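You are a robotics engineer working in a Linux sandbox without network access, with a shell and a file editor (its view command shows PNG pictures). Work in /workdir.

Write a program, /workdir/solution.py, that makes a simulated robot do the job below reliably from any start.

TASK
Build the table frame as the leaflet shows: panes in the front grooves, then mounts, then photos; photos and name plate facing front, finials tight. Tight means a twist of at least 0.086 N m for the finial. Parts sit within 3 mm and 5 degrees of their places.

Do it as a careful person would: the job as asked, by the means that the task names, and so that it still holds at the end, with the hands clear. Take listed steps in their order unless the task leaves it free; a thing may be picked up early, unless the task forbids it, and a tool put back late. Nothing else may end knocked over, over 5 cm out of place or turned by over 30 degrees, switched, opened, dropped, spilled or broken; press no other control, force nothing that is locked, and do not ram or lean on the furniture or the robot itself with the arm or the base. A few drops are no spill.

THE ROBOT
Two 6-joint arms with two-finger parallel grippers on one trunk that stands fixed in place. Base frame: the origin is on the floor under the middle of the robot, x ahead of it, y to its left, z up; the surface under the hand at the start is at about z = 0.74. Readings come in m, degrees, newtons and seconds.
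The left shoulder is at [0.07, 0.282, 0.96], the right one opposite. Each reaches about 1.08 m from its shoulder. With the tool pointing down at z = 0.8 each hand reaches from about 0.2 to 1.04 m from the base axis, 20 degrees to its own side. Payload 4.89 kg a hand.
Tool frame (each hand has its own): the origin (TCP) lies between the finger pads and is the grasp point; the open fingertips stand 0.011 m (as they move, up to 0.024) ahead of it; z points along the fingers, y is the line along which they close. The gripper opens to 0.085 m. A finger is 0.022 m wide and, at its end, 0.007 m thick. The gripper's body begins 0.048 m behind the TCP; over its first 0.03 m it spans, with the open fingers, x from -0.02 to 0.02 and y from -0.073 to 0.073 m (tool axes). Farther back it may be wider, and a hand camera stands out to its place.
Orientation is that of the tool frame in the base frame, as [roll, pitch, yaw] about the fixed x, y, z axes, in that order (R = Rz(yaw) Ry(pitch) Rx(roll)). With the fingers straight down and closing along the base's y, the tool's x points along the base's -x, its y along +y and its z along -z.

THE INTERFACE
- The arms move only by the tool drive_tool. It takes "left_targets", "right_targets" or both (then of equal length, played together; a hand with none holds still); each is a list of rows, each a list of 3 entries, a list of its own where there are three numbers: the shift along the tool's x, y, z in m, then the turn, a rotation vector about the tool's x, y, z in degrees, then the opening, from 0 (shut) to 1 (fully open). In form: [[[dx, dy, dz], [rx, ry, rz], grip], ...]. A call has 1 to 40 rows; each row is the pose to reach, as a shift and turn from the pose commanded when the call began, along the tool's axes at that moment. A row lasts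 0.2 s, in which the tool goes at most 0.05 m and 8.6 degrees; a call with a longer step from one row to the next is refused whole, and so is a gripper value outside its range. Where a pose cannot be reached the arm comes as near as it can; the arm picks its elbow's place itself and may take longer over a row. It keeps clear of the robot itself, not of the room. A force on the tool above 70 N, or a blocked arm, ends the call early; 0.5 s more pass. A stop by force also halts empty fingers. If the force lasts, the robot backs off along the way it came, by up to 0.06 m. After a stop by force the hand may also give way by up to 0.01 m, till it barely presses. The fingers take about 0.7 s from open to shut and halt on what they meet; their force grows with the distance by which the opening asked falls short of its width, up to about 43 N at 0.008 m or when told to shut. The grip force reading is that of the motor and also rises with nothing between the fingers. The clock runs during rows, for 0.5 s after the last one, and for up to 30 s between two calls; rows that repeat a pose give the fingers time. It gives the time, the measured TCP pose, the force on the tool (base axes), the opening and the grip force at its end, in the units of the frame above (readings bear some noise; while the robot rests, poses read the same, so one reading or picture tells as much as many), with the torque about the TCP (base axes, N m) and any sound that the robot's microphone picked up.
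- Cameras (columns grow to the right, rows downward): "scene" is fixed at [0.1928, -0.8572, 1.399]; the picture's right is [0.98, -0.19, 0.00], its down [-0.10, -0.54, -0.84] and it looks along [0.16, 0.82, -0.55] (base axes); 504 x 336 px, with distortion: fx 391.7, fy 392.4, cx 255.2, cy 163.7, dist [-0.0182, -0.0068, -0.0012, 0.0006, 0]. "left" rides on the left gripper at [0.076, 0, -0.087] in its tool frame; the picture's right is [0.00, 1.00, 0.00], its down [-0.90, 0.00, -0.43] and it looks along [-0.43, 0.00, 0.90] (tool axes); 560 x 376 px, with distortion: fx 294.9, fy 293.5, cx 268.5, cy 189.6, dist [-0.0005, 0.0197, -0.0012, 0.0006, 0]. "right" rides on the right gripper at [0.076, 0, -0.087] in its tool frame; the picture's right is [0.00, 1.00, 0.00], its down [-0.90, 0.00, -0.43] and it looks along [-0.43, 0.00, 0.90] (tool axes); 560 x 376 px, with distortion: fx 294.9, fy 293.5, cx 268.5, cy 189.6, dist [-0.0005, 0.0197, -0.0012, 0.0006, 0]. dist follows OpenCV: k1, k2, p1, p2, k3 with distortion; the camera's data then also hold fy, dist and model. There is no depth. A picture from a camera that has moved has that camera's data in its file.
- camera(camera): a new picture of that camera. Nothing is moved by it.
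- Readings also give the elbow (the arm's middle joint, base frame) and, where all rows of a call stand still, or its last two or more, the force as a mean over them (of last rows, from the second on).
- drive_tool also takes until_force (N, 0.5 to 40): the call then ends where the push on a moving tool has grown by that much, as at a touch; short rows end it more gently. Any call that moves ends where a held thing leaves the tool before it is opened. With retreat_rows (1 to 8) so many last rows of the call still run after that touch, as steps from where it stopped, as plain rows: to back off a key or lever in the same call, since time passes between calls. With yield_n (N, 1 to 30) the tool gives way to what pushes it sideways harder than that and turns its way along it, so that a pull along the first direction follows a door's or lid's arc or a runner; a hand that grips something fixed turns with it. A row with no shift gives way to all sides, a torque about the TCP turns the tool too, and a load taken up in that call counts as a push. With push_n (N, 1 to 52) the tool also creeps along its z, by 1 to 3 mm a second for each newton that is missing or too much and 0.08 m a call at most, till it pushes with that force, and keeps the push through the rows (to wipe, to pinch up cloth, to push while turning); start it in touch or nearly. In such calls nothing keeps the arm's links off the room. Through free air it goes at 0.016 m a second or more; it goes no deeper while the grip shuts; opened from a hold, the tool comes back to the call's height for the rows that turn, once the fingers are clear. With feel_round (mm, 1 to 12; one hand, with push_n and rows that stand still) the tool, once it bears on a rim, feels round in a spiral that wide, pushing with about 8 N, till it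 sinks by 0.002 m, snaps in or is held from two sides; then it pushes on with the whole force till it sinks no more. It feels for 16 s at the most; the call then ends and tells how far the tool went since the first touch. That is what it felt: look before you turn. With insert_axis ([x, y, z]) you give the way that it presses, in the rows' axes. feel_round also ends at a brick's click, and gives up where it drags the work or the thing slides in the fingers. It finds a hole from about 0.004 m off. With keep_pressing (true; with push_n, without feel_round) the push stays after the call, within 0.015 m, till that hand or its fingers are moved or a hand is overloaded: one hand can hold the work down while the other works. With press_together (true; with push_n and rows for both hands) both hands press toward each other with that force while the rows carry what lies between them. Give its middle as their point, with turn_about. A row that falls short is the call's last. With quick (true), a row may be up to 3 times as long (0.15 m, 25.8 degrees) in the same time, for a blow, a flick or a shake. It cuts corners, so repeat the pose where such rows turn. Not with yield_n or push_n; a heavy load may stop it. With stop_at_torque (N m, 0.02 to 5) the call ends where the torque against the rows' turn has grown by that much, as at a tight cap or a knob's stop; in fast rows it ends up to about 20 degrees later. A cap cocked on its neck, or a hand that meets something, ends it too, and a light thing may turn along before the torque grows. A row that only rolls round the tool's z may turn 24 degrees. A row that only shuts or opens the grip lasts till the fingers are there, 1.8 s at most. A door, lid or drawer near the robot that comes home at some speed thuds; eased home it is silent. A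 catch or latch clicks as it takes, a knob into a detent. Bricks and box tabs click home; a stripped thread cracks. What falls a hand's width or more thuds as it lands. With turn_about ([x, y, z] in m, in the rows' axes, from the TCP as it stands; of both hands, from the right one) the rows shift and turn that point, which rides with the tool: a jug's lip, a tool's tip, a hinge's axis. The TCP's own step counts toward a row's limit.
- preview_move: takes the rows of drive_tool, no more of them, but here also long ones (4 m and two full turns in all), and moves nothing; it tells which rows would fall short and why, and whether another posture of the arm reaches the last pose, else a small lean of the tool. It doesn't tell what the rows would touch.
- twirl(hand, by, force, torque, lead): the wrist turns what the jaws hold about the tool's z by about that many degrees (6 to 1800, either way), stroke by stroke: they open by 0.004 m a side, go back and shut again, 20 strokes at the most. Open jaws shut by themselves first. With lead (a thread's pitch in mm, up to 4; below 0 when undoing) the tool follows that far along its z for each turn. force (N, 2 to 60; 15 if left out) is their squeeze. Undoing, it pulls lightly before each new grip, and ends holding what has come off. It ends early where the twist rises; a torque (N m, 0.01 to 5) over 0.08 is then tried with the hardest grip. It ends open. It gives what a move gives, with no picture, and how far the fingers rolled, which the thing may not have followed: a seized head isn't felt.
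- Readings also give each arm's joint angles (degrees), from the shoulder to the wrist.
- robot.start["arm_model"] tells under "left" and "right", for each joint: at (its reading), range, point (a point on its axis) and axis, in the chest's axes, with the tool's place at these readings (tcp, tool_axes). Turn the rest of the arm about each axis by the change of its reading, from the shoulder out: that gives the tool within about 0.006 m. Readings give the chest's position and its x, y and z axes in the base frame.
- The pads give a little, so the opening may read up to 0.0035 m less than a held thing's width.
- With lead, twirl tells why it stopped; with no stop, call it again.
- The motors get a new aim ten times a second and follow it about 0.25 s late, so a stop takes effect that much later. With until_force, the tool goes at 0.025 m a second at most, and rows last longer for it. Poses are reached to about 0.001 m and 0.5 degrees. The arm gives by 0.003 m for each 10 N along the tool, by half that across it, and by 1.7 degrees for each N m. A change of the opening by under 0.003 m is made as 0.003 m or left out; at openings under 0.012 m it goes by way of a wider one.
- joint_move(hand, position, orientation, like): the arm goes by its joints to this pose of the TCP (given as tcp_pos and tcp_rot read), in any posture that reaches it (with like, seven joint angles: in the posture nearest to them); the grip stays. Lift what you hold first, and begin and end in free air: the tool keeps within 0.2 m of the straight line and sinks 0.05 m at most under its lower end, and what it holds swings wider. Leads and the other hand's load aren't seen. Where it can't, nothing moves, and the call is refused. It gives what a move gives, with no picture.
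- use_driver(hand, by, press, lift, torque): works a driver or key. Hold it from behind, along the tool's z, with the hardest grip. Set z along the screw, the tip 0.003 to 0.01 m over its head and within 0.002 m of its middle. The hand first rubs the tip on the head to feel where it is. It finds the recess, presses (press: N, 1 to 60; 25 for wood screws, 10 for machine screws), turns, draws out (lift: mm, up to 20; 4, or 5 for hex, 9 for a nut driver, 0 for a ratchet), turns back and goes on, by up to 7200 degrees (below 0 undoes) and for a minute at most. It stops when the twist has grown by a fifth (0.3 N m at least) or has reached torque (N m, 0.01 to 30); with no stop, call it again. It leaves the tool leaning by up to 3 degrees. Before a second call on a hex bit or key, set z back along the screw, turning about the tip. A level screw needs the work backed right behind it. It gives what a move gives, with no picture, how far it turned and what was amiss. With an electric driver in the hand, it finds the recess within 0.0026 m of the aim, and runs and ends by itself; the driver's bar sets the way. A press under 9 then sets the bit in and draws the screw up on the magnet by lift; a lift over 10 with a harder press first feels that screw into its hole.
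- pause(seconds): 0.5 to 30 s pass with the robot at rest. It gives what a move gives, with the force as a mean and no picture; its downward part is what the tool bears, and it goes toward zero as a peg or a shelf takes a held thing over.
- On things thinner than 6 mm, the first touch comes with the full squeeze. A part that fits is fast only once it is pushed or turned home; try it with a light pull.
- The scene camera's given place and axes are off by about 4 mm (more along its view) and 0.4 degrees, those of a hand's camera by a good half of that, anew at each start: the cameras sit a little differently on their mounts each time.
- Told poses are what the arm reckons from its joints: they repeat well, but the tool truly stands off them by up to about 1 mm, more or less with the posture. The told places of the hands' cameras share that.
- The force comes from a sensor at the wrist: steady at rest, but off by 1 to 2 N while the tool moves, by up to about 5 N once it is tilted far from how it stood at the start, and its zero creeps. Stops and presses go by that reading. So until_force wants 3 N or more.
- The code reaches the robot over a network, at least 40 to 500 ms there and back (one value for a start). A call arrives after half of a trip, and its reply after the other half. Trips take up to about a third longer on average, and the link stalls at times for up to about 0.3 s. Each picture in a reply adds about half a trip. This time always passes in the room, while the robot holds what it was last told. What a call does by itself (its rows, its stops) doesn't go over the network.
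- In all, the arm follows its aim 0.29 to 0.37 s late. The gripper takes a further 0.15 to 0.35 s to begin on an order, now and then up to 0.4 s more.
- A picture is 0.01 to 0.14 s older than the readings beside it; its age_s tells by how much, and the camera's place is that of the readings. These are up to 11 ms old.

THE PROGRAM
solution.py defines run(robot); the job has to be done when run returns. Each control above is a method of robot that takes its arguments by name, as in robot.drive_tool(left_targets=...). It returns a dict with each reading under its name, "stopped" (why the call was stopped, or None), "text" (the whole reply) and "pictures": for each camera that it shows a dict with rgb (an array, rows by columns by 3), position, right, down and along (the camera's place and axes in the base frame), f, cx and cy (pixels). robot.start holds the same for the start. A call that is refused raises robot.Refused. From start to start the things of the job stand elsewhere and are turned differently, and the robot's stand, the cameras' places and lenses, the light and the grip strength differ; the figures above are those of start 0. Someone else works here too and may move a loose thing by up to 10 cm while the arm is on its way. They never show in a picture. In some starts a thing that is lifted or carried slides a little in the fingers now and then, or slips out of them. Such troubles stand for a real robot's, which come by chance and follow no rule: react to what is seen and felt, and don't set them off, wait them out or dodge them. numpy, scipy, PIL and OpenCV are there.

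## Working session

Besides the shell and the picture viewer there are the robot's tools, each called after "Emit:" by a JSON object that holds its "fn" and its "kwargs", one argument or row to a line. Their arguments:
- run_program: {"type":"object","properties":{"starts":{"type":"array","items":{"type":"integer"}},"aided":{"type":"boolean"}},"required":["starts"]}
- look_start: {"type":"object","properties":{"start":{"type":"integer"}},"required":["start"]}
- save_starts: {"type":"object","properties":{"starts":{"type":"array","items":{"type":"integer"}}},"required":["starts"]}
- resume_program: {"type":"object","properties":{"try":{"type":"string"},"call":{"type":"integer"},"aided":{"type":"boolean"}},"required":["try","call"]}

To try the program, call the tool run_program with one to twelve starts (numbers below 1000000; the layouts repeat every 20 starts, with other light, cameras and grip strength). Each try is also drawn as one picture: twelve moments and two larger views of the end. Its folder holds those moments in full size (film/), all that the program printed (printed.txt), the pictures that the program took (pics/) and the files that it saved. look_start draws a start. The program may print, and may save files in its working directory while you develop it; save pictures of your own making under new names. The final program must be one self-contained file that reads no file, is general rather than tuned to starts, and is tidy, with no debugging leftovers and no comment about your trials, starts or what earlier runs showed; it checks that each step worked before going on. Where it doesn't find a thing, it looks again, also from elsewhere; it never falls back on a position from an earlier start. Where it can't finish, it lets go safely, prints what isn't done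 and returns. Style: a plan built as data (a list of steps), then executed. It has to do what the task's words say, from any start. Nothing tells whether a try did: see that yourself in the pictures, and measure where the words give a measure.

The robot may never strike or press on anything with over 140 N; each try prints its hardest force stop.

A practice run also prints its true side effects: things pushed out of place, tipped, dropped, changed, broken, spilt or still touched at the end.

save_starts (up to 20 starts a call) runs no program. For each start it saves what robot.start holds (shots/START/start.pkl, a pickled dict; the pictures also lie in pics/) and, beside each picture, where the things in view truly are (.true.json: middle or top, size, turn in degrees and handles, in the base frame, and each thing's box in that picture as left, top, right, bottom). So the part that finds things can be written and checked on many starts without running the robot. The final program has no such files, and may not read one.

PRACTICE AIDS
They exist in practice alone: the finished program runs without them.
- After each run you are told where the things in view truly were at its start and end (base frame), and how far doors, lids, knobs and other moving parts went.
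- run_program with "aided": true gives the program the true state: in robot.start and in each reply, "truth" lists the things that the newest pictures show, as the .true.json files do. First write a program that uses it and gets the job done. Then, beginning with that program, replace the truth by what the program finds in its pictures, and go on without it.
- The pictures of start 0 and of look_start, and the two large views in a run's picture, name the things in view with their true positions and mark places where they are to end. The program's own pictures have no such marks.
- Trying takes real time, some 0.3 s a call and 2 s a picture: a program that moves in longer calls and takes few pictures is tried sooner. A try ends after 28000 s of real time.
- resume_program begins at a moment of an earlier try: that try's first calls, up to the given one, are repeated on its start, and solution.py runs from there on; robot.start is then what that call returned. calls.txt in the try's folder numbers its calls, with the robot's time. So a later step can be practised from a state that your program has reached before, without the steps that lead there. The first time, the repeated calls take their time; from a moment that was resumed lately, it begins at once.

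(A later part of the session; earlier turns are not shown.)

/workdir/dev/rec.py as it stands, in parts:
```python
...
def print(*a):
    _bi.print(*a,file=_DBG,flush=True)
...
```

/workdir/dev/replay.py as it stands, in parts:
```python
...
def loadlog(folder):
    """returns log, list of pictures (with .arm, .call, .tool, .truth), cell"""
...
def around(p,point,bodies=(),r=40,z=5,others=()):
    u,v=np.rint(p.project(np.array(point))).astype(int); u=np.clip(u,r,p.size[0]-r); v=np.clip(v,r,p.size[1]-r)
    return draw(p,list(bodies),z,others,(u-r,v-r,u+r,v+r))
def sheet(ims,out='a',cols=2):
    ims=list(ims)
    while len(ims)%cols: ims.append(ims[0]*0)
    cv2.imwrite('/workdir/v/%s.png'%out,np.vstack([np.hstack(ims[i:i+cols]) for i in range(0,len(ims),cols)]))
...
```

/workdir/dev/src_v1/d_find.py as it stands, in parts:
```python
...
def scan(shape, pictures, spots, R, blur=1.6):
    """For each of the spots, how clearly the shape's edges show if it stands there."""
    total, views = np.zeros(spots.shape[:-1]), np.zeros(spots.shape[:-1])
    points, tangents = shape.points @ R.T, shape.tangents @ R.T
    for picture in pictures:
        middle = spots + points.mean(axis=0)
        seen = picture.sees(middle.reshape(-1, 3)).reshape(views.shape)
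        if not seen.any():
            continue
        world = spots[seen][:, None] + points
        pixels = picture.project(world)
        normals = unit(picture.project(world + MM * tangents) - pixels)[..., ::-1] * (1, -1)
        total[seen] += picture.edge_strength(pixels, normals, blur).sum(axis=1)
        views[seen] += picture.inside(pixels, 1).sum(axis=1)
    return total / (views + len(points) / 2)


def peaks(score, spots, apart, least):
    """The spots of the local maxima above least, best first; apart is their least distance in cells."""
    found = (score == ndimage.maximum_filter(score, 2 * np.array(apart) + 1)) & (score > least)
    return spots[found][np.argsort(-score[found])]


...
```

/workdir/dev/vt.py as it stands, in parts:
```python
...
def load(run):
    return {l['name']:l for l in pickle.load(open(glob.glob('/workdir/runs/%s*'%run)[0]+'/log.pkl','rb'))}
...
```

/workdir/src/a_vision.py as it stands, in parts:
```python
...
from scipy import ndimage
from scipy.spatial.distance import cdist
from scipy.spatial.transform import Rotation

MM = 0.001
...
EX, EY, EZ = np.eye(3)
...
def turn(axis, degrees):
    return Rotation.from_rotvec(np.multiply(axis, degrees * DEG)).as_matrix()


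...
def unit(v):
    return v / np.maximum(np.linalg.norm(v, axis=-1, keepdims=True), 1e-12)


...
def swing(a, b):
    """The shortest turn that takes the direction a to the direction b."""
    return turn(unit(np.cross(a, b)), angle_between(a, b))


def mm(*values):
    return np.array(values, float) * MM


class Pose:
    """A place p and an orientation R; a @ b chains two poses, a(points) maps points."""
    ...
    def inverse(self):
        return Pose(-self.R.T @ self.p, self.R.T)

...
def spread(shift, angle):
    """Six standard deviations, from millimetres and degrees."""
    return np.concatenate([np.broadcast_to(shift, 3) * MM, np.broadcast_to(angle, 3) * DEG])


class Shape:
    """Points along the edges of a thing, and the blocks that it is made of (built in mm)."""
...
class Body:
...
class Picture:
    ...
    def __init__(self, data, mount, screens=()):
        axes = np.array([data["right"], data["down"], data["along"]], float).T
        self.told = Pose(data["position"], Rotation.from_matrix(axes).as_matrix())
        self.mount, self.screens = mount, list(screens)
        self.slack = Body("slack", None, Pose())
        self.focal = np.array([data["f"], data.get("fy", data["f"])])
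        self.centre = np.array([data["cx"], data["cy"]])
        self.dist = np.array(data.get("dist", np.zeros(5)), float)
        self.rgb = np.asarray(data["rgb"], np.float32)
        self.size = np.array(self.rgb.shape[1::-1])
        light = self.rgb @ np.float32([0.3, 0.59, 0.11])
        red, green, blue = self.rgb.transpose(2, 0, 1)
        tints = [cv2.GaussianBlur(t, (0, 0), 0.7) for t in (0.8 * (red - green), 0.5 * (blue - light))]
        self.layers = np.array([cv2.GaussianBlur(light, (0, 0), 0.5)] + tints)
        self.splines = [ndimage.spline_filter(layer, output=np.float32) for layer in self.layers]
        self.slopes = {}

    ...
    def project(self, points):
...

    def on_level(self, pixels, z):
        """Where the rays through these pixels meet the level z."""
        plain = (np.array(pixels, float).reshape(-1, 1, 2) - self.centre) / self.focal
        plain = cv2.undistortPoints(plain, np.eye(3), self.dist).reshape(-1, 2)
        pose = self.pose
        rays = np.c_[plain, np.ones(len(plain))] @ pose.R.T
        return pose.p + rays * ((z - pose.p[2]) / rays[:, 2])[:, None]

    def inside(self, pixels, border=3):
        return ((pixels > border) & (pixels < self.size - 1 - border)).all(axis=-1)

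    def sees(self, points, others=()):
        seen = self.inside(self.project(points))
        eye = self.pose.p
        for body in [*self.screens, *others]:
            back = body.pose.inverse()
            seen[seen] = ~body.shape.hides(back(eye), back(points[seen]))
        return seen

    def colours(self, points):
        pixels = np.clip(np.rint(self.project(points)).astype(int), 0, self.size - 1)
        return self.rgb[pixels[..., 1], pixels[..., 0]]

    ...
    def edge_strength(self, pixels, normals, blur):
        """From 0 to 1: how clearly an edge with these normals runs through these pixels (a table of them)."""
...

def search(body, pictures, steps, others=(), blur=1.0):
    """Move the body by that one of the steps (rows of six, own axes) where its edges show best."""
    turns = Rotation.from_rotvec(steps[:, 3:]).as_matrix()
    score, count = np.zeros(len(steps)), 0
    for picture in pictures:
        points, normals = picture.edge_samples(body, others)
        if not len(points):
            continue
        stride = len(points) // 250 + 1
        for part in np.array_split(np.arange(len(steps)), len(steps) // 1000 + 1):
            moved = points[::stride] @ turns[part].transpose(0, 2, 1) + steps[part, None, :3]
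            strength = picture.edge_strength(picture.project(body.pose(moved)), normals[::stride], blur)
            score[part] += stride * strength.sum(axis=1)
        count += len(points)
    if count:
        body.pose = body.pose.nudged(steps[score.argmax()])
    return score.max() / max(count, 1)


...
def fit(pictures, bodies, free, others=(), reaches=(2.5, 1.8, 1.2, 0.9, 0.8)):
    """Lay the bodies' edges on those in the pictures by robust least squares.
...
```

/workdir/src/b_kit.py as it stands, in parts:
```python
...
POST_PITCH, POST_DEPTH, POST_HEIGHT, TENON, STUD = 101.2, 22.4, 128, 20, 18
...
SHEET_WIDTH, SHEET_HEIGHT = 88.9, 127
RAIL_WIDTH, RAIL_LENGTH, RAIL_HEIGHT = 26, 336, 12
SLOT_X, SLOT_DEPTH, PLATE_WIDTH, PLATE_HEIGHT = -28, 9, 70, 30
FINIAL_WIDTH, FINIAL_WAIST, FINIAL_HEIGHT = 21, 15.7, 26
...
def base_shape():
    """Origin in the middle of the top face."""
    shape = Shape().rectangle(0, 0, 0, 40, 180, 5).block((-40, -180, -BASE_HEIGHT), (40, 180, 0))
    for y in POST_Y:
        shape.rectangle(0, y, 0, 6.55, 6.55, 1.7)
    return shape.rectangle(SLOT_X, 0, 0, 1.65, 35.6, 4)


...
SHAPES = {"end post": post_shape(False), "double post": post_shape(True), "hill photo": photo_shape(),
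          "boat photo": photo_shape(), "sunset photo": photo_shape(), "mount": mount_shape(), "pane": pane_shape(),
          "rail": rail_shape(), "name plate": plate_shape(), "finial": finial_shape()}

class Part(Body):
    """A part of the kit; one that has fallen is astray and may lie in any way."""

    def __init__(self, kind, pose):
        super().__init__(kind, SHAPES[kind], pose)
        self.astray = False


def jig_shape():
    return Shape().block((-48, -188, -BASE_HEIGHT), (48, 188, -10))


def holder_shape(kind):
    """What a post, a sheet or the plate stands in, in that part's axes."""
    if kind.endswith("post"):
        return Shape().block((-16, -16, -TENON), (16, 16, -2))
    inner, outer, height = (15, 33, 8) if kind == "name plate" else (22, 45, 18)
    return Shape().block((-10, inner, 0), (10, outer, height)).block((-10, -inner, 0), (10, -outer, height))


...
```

View /workdir/v/a.png

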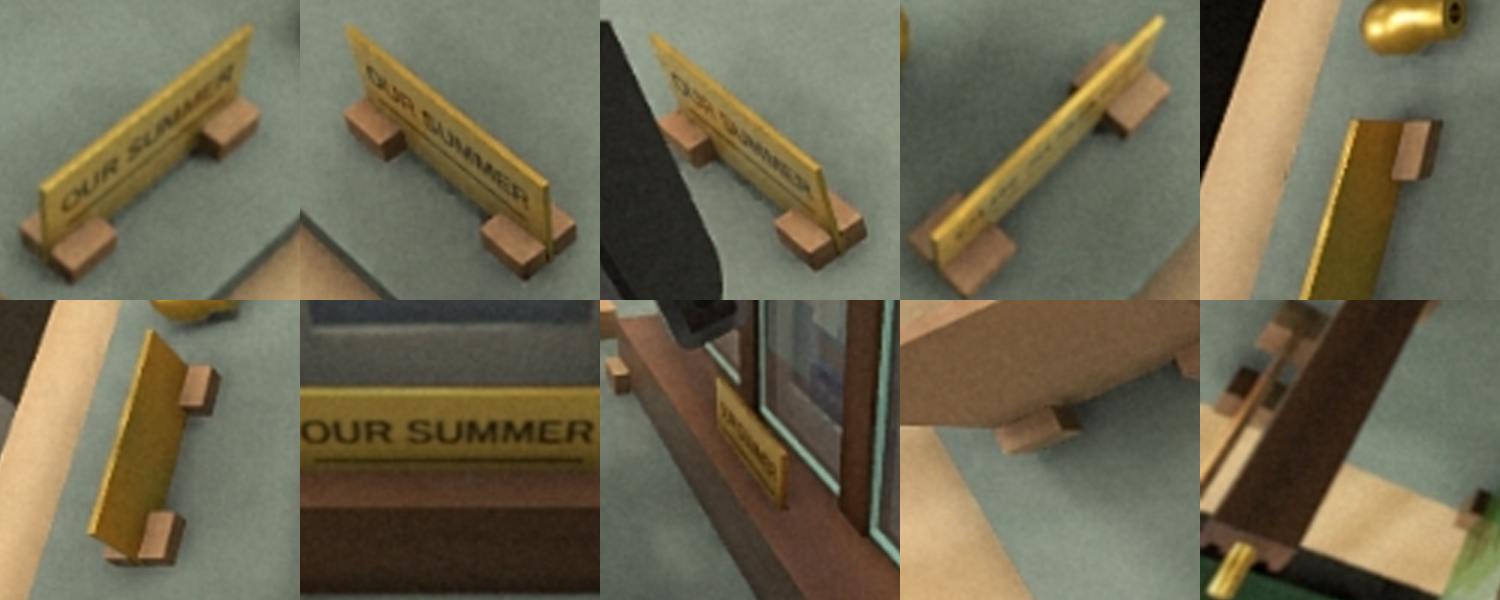

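```bash
cd /workdir && grep -n "on_level" src/*.py | head; python3 - <<'E'
def sub(f,a,b,n=1):
    s=open(f).read(); assert s.count(a)>=1,(f,a); open(f,'w').write(s.replace(a,b) if n==0 else s.replace(a,b,n))
f='src/a_vision.py'
s=open(f).read()
a=s.index("    def on_level"); b=s.index("    def inside")
s=s[:a]+'''    def segments(self):
        """Its straight edges, each as the two rays to its ends."""
        detector, found = cv2.createLineSegmentDetector(), [np.zeros((0, 1, 4))]
        for layer in (self.layers[0], *(2 * self.layers[1:] + 128)):
            lines = detector.detect(layer.clip(0, 255).astype(np.uint8))[0]
            found += [] if lines is None else [lines]
        ends = np.vstack(found).reshape(-1, 2, 2)
        ends = ends[np.linalg.norm(ends[:, 1] - ends[:, 0], axis=1) > 15]
        plain = cv2.undistortPoints(((ends - self.centre) / self.focal).reshape(-1, 1, 2), np.eye(3), self.dist)
        return unit(np.dstack([plain.reshape(-1, 2, 2), np.ones((len(ends), 2))]) @ self.pose.R.T)

'''+s[b:]
s=s.replace('''def search(body, pictures''','''def edge_scores(pictures, points, tangents, blur):
    """For each row of a table of edge points: how clearly these edges show in the pictures, from 0 to 1."""
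    total, views = np.zeros(len(points)), np.zeros(len(points))
    tangents = np.broadcast_to(tangents, points.shape)
    for picture in pictures:
        seen = np.flatnonzero(picture.sees(points.mean(axis=1)))
        for rows in np.array_split(seen, len(seen) // 20000 + 1) if len(seen) else []:
            pixels = picture.project(points[rows])
            normals = unit(picture.project(points[rows] + MM * tangents[rows]) - pixels)[..., ::-1] * (1, -1)
            total[rows] += picture.edge_strength(pixels, normals, blur).mean(axis=1)
            views[rows] += picture.inside(pixels, 1).mean(axis=1)
    return total / (views + 0.5)


def space_lines(pictures, low, high):
    """The straight edges between the corners low and high that several pictures agree on, clearest first."""
    segments, lines, merits = [picture.segments() for picture in pictures], [], []
    for picture, own in zip(pictures, segments):
        eye, sources, guesses = picture.pose.p, [], []
        for other, theirs in zip(pictures, segments):
            normals, width = np.cross(theirs[:, 0], theirs[:, 1]), (theirs[:, 0] * theirs[:, 1]).sum(axis=1)
            depths = (normals @ (other.pose.p - eye)) / (own @ normals.T + 1e-12)
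            ends = eye + own[:, None] * depths.transpose(0, 2, 1)[..., None]
            toward = unit(ends.mean(axis=2) - other.pose.p)[:, :, None]
            fits = (((ends > low) & (ends < high)).all(axis=(2, 3))
                    & ((toward * theirs).sum(axis=-1) > width[:, None]).all(axis=2))
            sources.append(np.nonzero(fits)[0])
            guesses.append(ends[fits])
        sources, guesses = np.concatenate(sources), np.vstack(guesses)
        spans = guesses[:, 1:] - guesses[:, :1]
        scores = edge_scores(pictures, guesses[:, :1] + np.linspace(0.1, 0.9, 6)[:, None] * spans, unit(spans), 0.8)
        order = np.argsort(-scores)
        best = order[np.unique(sources[order], return_index=True)[1]]
        lines.append(guesses[best])
        merits.append((scores[best] - 0.3) * np.linalg.norm(spans[best, 0], axis=1) ** 0.5)
    merits = np.concatenate(merits)
    return np.vstack(lines)[np.argsort(-merits)[:(merits > 0).sum()]]


def search(body, pictures''')
open(f,'w').write(s)
sub(f,"from scipy.spatial.distance import cdist\n","from scipy.spatial import cKDTree\nfrom scipy.spatial.distance import cdist\n")
f='src/d_find.py'
s=open(f).read()
a=s.index("    total, views = np.zeros(spots.shape[:-1]), np.zeros(spots.shape[:-1])\n    points, tangents = shape.points @ R.T"); b=s.index("def peaks")
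s=s[:a]+'''    points = spots.reshape(-1, 1, 3) + shape.points @ R.T
    return edge_scores(pictures, points, shape.tangents @ R.T, blur).reshape(spots.shape[:-1])


'''+s[b:]
s+='''

# ---------------------------------------------------------------- finding a part that may lie in any way

def stray_lines(pictures, low, high, known):
    """The edges in space that no known body accounts for, each of them once."""
    accounted = cKDTree(np.vstack([body.bulk for body in known]))
    kept, covered = [], np.full((1, 3), np.inf)
    for line in space_lines(pictures, low, high):
        points = np.linspace(*line, int(np.linalg.norm(line[1] - line[0]) / (2 * MM)) + 2)
        new = (accounted.query(points)[0] > 3 * MM) & (cdist(points, covered).min(axis=1) > 2 * MM)
        if len(points) > 10 and new.mean() > 0.5:
            kept.append(line)
            covered = np.vstack([covered, points])
    return kept


def boxes_on_line(pictures, line, size):
    """Poses (with scores) of a box of this size (m; origin in its middle) that has one edge on the line.

    The box is first rolled about the line, by the edges parallel to it, and then slid along it."""
    length, found = np.linalg.norm(line[1] - line[0]), []
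    outline = Shape().box(*size[:2] / MM / 2, -size[2] / MM / 2, size[2] / MM / 2, size.max() / MM / 6)
    for axis, (start, end) in itertools.product(np.flatnonzero(size > max(length - 6 * MM, 28 * MM)), (line, line[::-1])):
        own, along = np.eye(3)[axis], unit(end - start)
        corner = size * (1 - own) / 2
        angles = np.arange(0, 2 * np.pi, min(1.2 * MM / np.linalg.norm(corner), 0.1))
        turns = Rotation.from_rotvec(np.outer(angles, along)).as_matrix() @ swing(own, along)
        parallel = outline.points[np.abs(outline.tangents[:, axis]) > 0.5] * (1 + own * (length / size[axis] - 1))
        score = edge_scores(pictures, (start + end) / 2 + (parallel + corner) @ turns.transpose(0, 2, 1), along, 1.2)
        slack = max(size[axis] - length, 0) / 2 + 3 * MM
        for R in peaks(score, turns, 3, 0.15)[:3]:
            spots = (start + end) / 2 + R @ corner + np.outer(np.arange(-slack, slack, 2 * MM), along)
            slid = scan(outline, pictures, spots, R, 1.2)
            found.append((slid.max(), Pose(spots[slid.argmax()], R)))
    return found


def likeness(pictures, part):
    """How well the light and dark of a part's faces agree with the way round that it is taken to lie."""
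    if part.name.endswith("photo"):
        light, dark = ([(-1.5, y, z) for y in range(-36, 37, 8) for z in heights] for heights in ((95, 105, 115), (12, 22, 32)))
    elif part.name == "name plate":
        light, dark = ([(-1.1, y, z) for y in range(-28, 29) for z in heights] for heights in ((8.5, 25.5), (19, 21)))
    else:
        return 0.0
    levels = []
    for points in (light, dark):
        world = part.pose(mm(*points))
        seen = np.vstack([picture.colours(world)[picture.sees(world, [part])] for picture in pictures])
        if len(seen) < 15:
            return 0.0
        levels.append(seen.mean() + 5)
    return np.log(levels[0] / levels[1])


def locate(kind, pictures, low, high, known, guesses=()):
    """The likeliest pose (with its share of edges found) of a part of this kind that is none of the known bodies."""
    size, middle = mm(*SIZES[kind]), Pose(mm(0, 0, SIZES[kind][2] / 2))
    boxes = [box for line in stray_lines(pictures, low, high, known)[:60] for box in boxes_on_line(pictures, line, size)]
    poses = list(guesses)
    taken = [body.pose(mm(0, 0, SIZES[body.name][2] / 2)) for body in known if body.name in SIZES]
    for _, box in sorted(boxes, key=lambda pair: -pair[0]):
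        if len(poses) < 10 and all(np.linalg.norm(box.p - place) > 4 * MM for place in taken):
            poses.append(box @ middle.inverse())
            taken.append(box.p)
    found = []
    for pose in poses:
        for way in ways_round(kind) if kind.endswith("post") else [Pose()]:
            part = Part(kind, pose @ way)
            found.append((fit(pictures, [part], {part: spread(3, 3)}, known, reaches=(2.5, 1.5, 1, 0.8))[part], part))
    return found
'''
open(f,'w').write(s)
f='src/b_kit.py'
sub(f,'''

class Part(Body):''','''SIZES = {kind: (POST_DEPTH, 20, POST_HEIGHT) if kind.endswith("post") else (2.6, SHEET_WIDTH, SHEET_HEIGHT) for kind in SHAPES}
SIZES.update({"rail": (RAIL_WIDTH, RAIL_LENGTH, RAIL_HEIGHT), "name plate": (2, PLATE_WIDTH, PLATE_HEIGHT),
              "finial": (FINIAL_WIDTH, FINIAL_WIDTH, 0)})


def ways_round(kind):
    """The poses, in a part's own axes, in which it fills much the same box."""
    middle = Pose(mm(0, 0, SIZES[kind][2] / 2))
    yaws = (0, 180, 90, 270) if kind.endswith("post") else (0, 180)
    return [middle @ Pose(R=turn(EZ, yaw) @ turn(EX, roll)) @ middle.inverse() for roll in (0, 180) for yaw in yaws]


class Part(Body):''')
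E
cat > dev/t24.py <<'E'
from replay import *
import ast,re
TN={'mount':'small window mount','pane':'small pane','double post':'double grooved post','rail':'top rail'}
def cases(run):
    folder=glob.glob('/workdir/runs/'+run)[0]
    log,pics,cell=loadlog(run); by={p.call:p for p in pics}
    S=pickle.load(open(folder+'/states.pkl','rb'))
    for l in open(folder+'/dbg.txt'):
        m=re.match(r"  VIEWS ('.*') (\[.*\])",l)
        if not m: continue
        kind=ast.literal_eval(m[1]); ps=[by[c] for c in ast.literal_eval(m[2])]
        d=[s for s in S if s[1]>=ps[-1].call]; d=(d[0] if d else S[-1])[2]
        for s,(mt,aim,o) in d['arms'].items(): cell.arms[s].mount.pose=Pose(*mt)
        base=Body('base',base_shape(),Pose(*d['base']))
        known=[base,Body('jig',jig_shape(),base.pose)]+[Part(n,Pose(*p)) for n,p in d['loose']]+[Part(n,Pose(*p)) for n,p in d['built'].values()]
        known+=[Body('holder',holder_shape(n),Pose(*p)) for n,p in S[0][2]['loose'] if n not in('rail','finial')]
        yield kind,ps,base,known
if __name__=='__main__':
  ims=[]
  for run in sys.argv[1:]:
    for kind,ps,base,known in cases(run):
        t=time.time(); c=np.mean([p.pose.p for p in ps],0)
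        low,high=np.r_[c[:2]-0.25,base.pose.p[2]-0.046],np.r_[c[:2]+0.25,base.pose.p[2]+0.27]
        found=sorted(locate(kind,ps,low,high,known),key=lambda f:-f[0])
        T=[t_ for p in ps for t_ in p.truth if t_['name']==TN.get(kind,kind)]
        out=[]
        for s,part in found[:5]:
            mid=part.pose(mm(0,0,SIZES[kind][2]/2+(-1 if 'post' in kind else 0))); e=min([np.linalg.norm(mid-np.array(t_['centre'])) for t_ in T]+[9])
            out.append('%.2f/%.0f'%(s,e*1000))
        print(run,kind,ps[0].call,'%.1fs'%(time.time()-t),out,'tilt %.0f'%found[0][1].pose.tilt,np.round(base.pose.inverse()(found[0][1].pose(mm(0,0,63)))*1000))
        ims.append(around(ps[1],found[0][1].pose(mm(0,0,63)),[found[0][1]],r=90,z=2,others=known))
  sheet(ims,cols=4)
E
cd dev; python3 t24.py 012_start2 012_start3 012_start6
```

```text
src/a_vision.py:256:    def on_level(self, pixels, z):
012_start2 double post 102 15.2s ['0.43/231', '0.43/231', '0.42/166', '0.42/166', '0.41/165'] tilt 90 [159.  88. -31.]
012_start2 hill photo 148 5.1s ['0.70/3', '0.63/314', '0.61/272', '0.56/288', '0.54/306'] tilt 178 [ -48. -373.   34.]
012_start2 boat photo 175 6.3s ['0.68/289', '0.62/205', '0.61/204', '0.54/262', '0.52/222'] tilt 90 [-221.   66.    1.]
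012_start3 hill photo 153 4.9s ['0.97/1', '0.75/166', '0.62/23', '0.52/315', '0.50/310'] tilt 66 [  11. -377.   13.]
012_start3 boat photo 174 6.7s ['0.97/0', '0.72/279', '0.63/213', '0.62/221', '0.56/298'] tilt 180 [ 7.  0. 64.]
012_start3 sunset photo 195 6.6s ['0.96/1', '0.88/285', '0.86/284', '0.79/284', '0.68/203'] tilt 180 [   7. -103.   64.]
012_start3 mount 217 5.9s ['0.88/1', '0.69/307', '0.57/27', '0.57/231', '0.55/136'] tilt 177 [ 17. 135.  64.]
012_start3 mount 239 7.3s ['0.89/1', '0.64/165', '0.58/4', '0.54/144', '0.54/138'] tilt 178 [  98. -240.   34.]
012_start3 mount 261 6.8s ['0.89/0', '0.84/1', '0.48/9', '0.47/6', '0.47/238'] tilt 142 [ 48. 302.  21.]
012_start3 pane 287 6.3s ['0.98/128', '0.89/2', '0.71/40', '0.60/132', '0.57/129'] tilt 98 [ 26. 302. -13.]
012_start6 hill photo 151 5.0s ['0.96/1', '0.59/5', '0.58/172', '0.58/22', '0.45/311'] tilt 114 [  12. -372.   14.]
```

```bash
cd /workdir && cat > dev/t25.py <<'E'
from t24 import *
ims=[]
for kind,ps,base,known in cases('012_start2'):
    if kind=='hill photo': continue
    print(kind,[(k.name,np.round(base.pose.inverse()(k.pose.p)*1000)) for k in known if 'post' in k.name],[ (np.round(base.pose.inverse()(np.array(t['centre']))*1000),t['tilt']) for p in ps[:2] for t in p.truth if t['name']==TN.get(kind,kind)])
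    c=np.mean([p.pose.p for p in ps],0)
    low,high=np.r_[c[:2]-0.25,base.pose.p[2]-0.046],np.r_[c[:2]+0.25,base.pose.p[2]+0.27]
    L=stray_lines(ps,low,high,known); print(len(L))
    for p in ps[1],ps[3]:
        im=p.rgb[:,:,::-1].astype(np.uint8).copy()
        for i,l in enumerate(L[:60]):
            uv=np.rint(p.project(l)*8).astype(int); cv2.line(im,tuple(uv[0].tolist()),tuple(uv[1].tolist()),(0,255,255) if i<30 else (255,0,255),1,cv2.LINE_AA,3)
        ims.append(im)
sheet(ims)
E
cd dev; python3 t25.py
```

```text
double post [('end post', array([-145.,  250.,  -10.])), ('double post', array([ -0., -50.,   0.])), ('end post', array([   0., -152.,   -0.]))] [(array([-45., 250.,  53.]), 0), (array([  0., -50.,  63.]), 0), (array([-45., 250.,  53.]), 0), (array([  0., -50.,  63.]), 0)]
490
boat photo [('double post', array([ -0., -50.,   0.])), ('end post', array([   0., -152.,   -0.])), ('end post', array([  0., 152.,   0.]))] [(array([   7., -100.,   63.]), 0), (array([   7., -100.,   63.]), 0)]
547
```

View /workdir/v/a.png

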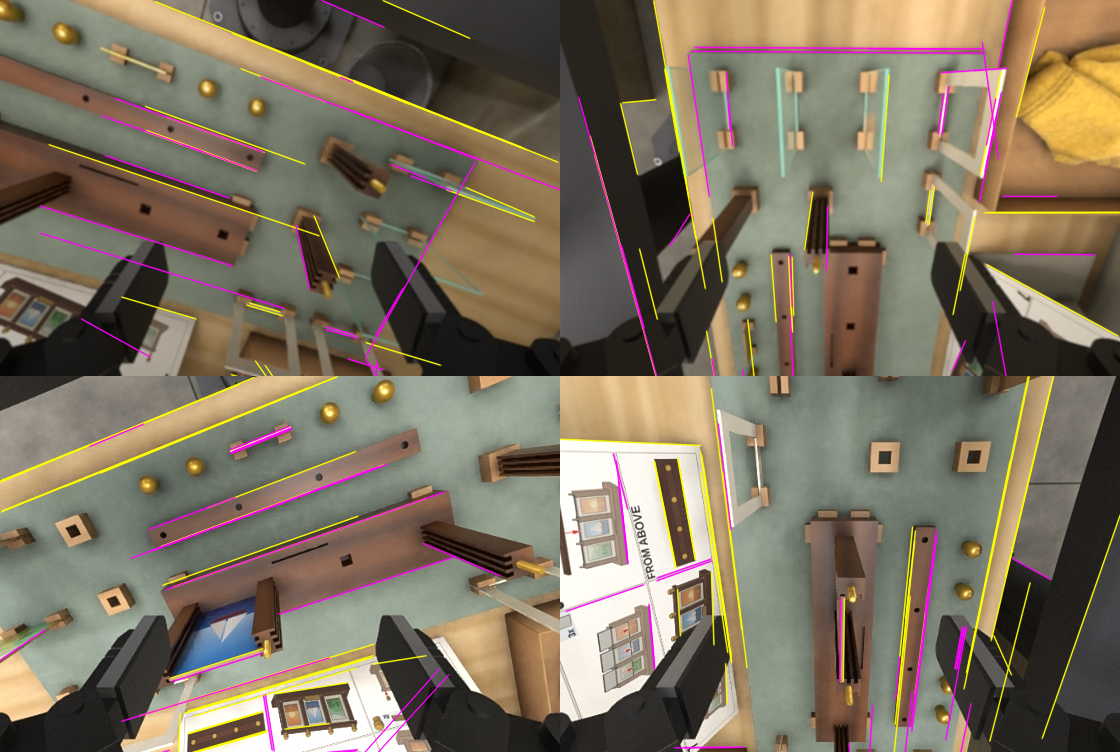

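```bash
cd /workdir && python3 - <<'E'
f='src/a_vision.py'
s=open(f).read()
a=s.index("def space_lines"); b=s.index("def search(")
s=s[:a]+'''def line_scores(pictures, lines):
    spans = lines[:, 1:] - lines[:, :1]
    return edge_scores(pictures, lines[:, :1] + np.linspace(0.1, 0.9, 6)[:, None] * spans, unit(spans), 0.8)


def space_lines(pictures):
    """For each straight edge in the pictures, the line in space (two ends) that they agree on best."""
    segments, lines = [picture.segments() for picture in pictures], []
    for picture, own in zip(pictures, segments):
        eye, sources, guesses = picture.pose.p, [], []
        for other, theirs in zip(pictures, segments):
            normals, width = np.cross(theirs[:, 0], theirs[:, 1]), (theirs[:, 0] * theirs[:, 1]).sum(axis=1)
            depths = ((normals @ (other.pose.p - eye)) / (own @ normals.T + 1e-12)).transpose(0, 2, 1)
            mine, their = np.nonzero(((depths > 0.08) & (depths < 0.8)).all(axis=2))
            ends = eye + own[mine] * depths[mine, their, :, None]
            toward = unit(ends.mean(axis=1, keepdims=True) - other.pose.p)
            overlap = ((toward * theirs[their]).sum(axis=-1) > width[their, None]).all(axis=1)
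            sources.append(mine[overlap])
            guesses.append(ends[overlap])
        sources, guesses = np.concatenate(sources), np.vstack(guesses)
        order = np.argsort(-line_scores(pictures, guesses))
        lines.append(guesses[order[np.unique(sources[order], return_index=True)[1]]])
    return np.vstack(lines)


'''+s[b:]
s=s.replace('''        self.rgb = np.asarray(data["rgb"], np.float32)
''','''        self.rgb = np.asarray(data["rgb"], np.float32)
''')
open(f,'w').write(s)
f='src/d_find.py'
s=open(f).read()
a=s.index("def stray_lines"); b=s.index("def boxes_on_line")
s=s[:a]+'''def new_lines(pictures, earlier, low, high, known):
    """The edges between the corners low and high that neither the earlier pictures nor known bodies account for."""
    lines = space_lines(pictures)
    lines = lines[((lines > low) & (lines < high)).all(axis=(1, 2))]
    merits = line_scores(pictures, lines) - np.maximum(line_scores(earlier, lines), 0.15)
    accounted = cKDTree(np.vstack([body.bulk for body in known]))
    kept, covered = [], np.full((1, 3), np.inf)
    for line in lines[np.argsort(-merits)[:(merits > 0.1).sum()]]:
        points = np.linspace(*line, int(np.linalg.norm(line[1] - line[0]) / (2 * MM)) + 2)
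        new = (accounted.query(points)[0] > 3 * MM) & (cdist(points, covered).min(axis=1) > 2 * MM)
        if len(points) > 10 and new.mean() > 0.5:
            kept.append(line)
            covered = np.vstack([covered, points])
    return kept


'''+s[b:]
a=s.index("def locate")
s=s[:a]+'''def locate(kind, pictures, earlier, low, high, known):
    """Parts of this kind (with their scores) that may lie between the corners low and high, and did not earlier."""
    size, middle = mm(*SIZES[kind]), Pose(mm(0, 0, SIZES[kind][2] / 2))
    lines = new_lines(pictures, earlier, low, high, known)[:80]
    boxes = [box for line in lines for box in boxes_on_line(pictures, line, size)]
    outline, tried, found = box_outline(size), [], []
    for _, box in sorted(boxes, key=lambda pair: -pair[0]):
        points = box(outline.points)
        if len(tried) == 12 or points[:, 2].min() < low[2] or any(np.linalg.norm(box.p - p) < 4 * MM for p in tried):
            continue
        tried.append(box.p)
        for way in ways_round(kind) if kind.endswith("post") else [Pose()]:
            part = Part(kind, box @ middle.inverse() @ way)
            share = fit(pictures, [part], {part: spread(3, 3)}, known, reaches=(2.5, 1.5, 1, 0.8))[part]
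            points, tangents = (part.pose @ middle)(outline.points)[None], outline.tangents @ part.pose.R.T
            now, before = (edge_scores(views, points, tangents, 1.2)[0] for views in (pictures, earlier))
            found.append((share + now - before, part, share, now, before))
    return found
'''
s=s.replace('''def boxes_on_line''','''def box_outline(size):
    half = size / MM / 2
    return Shape().box(half[0], half[1], -half[2], half[2], half.max() / 3)


def boxes_on_line''')
s=s.replace("    outline = Shape().box(*size[:2] / MM / 2, -size[2] / MM / 2, size[2] / MM / 2, size.max() / MM / 6)\n","    outline = box_outline(size)\n")
open(f,'w').write(s)
f='dev/t24.py'
s=open(f).read()
s=s.replace("yield kind,ps,base,known","yield kind,ps,base,known,[p for p in pics[1:] if p.call<S[0][1]+1]").replace("for kind,ps,base,known in","for kind,ps,base,known,earlier in").replace("locate(kind,ps,low","locate(kind,ps,earlier,low").replace("for s,part in found[:5]","for s,part,*x in found[:4]").replace("'%.2f/%.0f'%(s,e*1000)","'%.2f(%.2f %.2f %.2f)/%.0f'%(s,*x,e*1000)")
open(f,'w').write(s)
E
cd dev; python3 t24.py 012_start2 012_start3 012_start6 012_start8
```

```text
012_start2 double post 102 16.4s ['0.92(0.52 0.40 0.00)/234', '0.92(0.52 0.40 0.00)/234', '0.84(0.44 0.40 0.00)/233', '0.84(0.44 0.40 0.00)/233'] tilt 84 [-226.  102.   68.]
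012_start2 hill photo 148 6.8s ['0.79(0.54 0.40 0.15)/263', '0.78(0.57 0.43 0.22)/287', '0.78(0.57 0.46 0.25)/285', '0.76(0.57 0.43 0.24)/323'] tilt 180 [  -8. -117.   85.]
012_start2 boat photo 175 7.6s ['1.31(0.96 0.49 0.14)/1', '0.96(0.69 0.45 0.18)/270', '0.89(0.68 0.48 0.27)/289', '0.89(0.62 0.45 0.18)/273'] tilt 180 [   7. -100.   64.]
012_start3 hill photo 153 7.5s ['1.50(0.97 0.74 0.21)/1', '1.32(0.79 0.73 0.20)/2', '0.84(0.79 0.48 0.43)/165', '0.79(0.70 0.53 0.44)/175'] tilt 66 [  11. -377.   13.]
012_start3 boat photo 174 7.6s ['1.36(0.97 0.50 0.12)/0', '1.03(0.59 0.44 0.00)/197', '0.96(0.66 0.45 0.15)/19', '0.93(0.64 0.43 0.14)/274'] tilt 180 [ 7. -0. 64.]
012_start3 sunset photo 195 8.2s ['1.33(0.96 0.50 0.13)/1', '1.30(0.90 0.64 0.24)/285', '1.28(0.96 0.46 0.14)/100', '1.27(0.86 0.65 0.24)/284'] tilt 180 [   7. -103.   64.]
012_start3 mount 217 8.3s ['1.30(0.88 0.57 0.15)/1', '0.95(0.69 0.43 0.17)/307', '0.90(0.58 0.45 0.14)/138', '0.88(0.56 0.43 0.11)/27'] tilt 177 [ 17. 135.  64.]
012_start3 mount 239 9.1s ['1.12(0.65 0.72 0.24)/165', '0.95(0.86 0.56 0.47)/1', '0.89(0.56 0.44 0.12)/172', '0.81(0.56 0.34 0.08)/326'] tilt 90 [  17. -377.  -10.]
012_start3 mount 261 9.1s ['1.35(0.88 0.65 0.18)/0', '1.27(0.83 0.58 0.15)/1', '1.24(0.78 0.64 0.18)/1', '0.98(0.61 0.53 0.16)/15'] tilt 38 [ 48. 302.  21.]
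012_start3 pane 287 8.6s ['1.55(0.95 0.72 0.12)/128', '1.13(0.68 0.58 0.13)/41', '1.07(0.62 0.60 0.14)/132', '1.06(0.72 0.50 0.16)/1'] tilt 81 [ 27. 303. -14.]
012_start6 hill photo 151 7.3s ['1.50(0.97 0.73 0.20)/1', '1.50(0.96 0.73 0.20)/1', '1.06(0.59 0.65 0.18)/5', '0.85(0.53 0.50 0.18)/18'] tilt 66 [  11. -372.   13.]
012_start8 hill photo 158 6.8s ['0.84(0.53 0.47 0.17)/324', '0.82(0.57 0.50 0.25)/309', '0.77(0.66 0.40 0.29)/378', '0.75(0.49 0.43 0.17)/260'] tilt 174 [-190.  -85.   75.]
```

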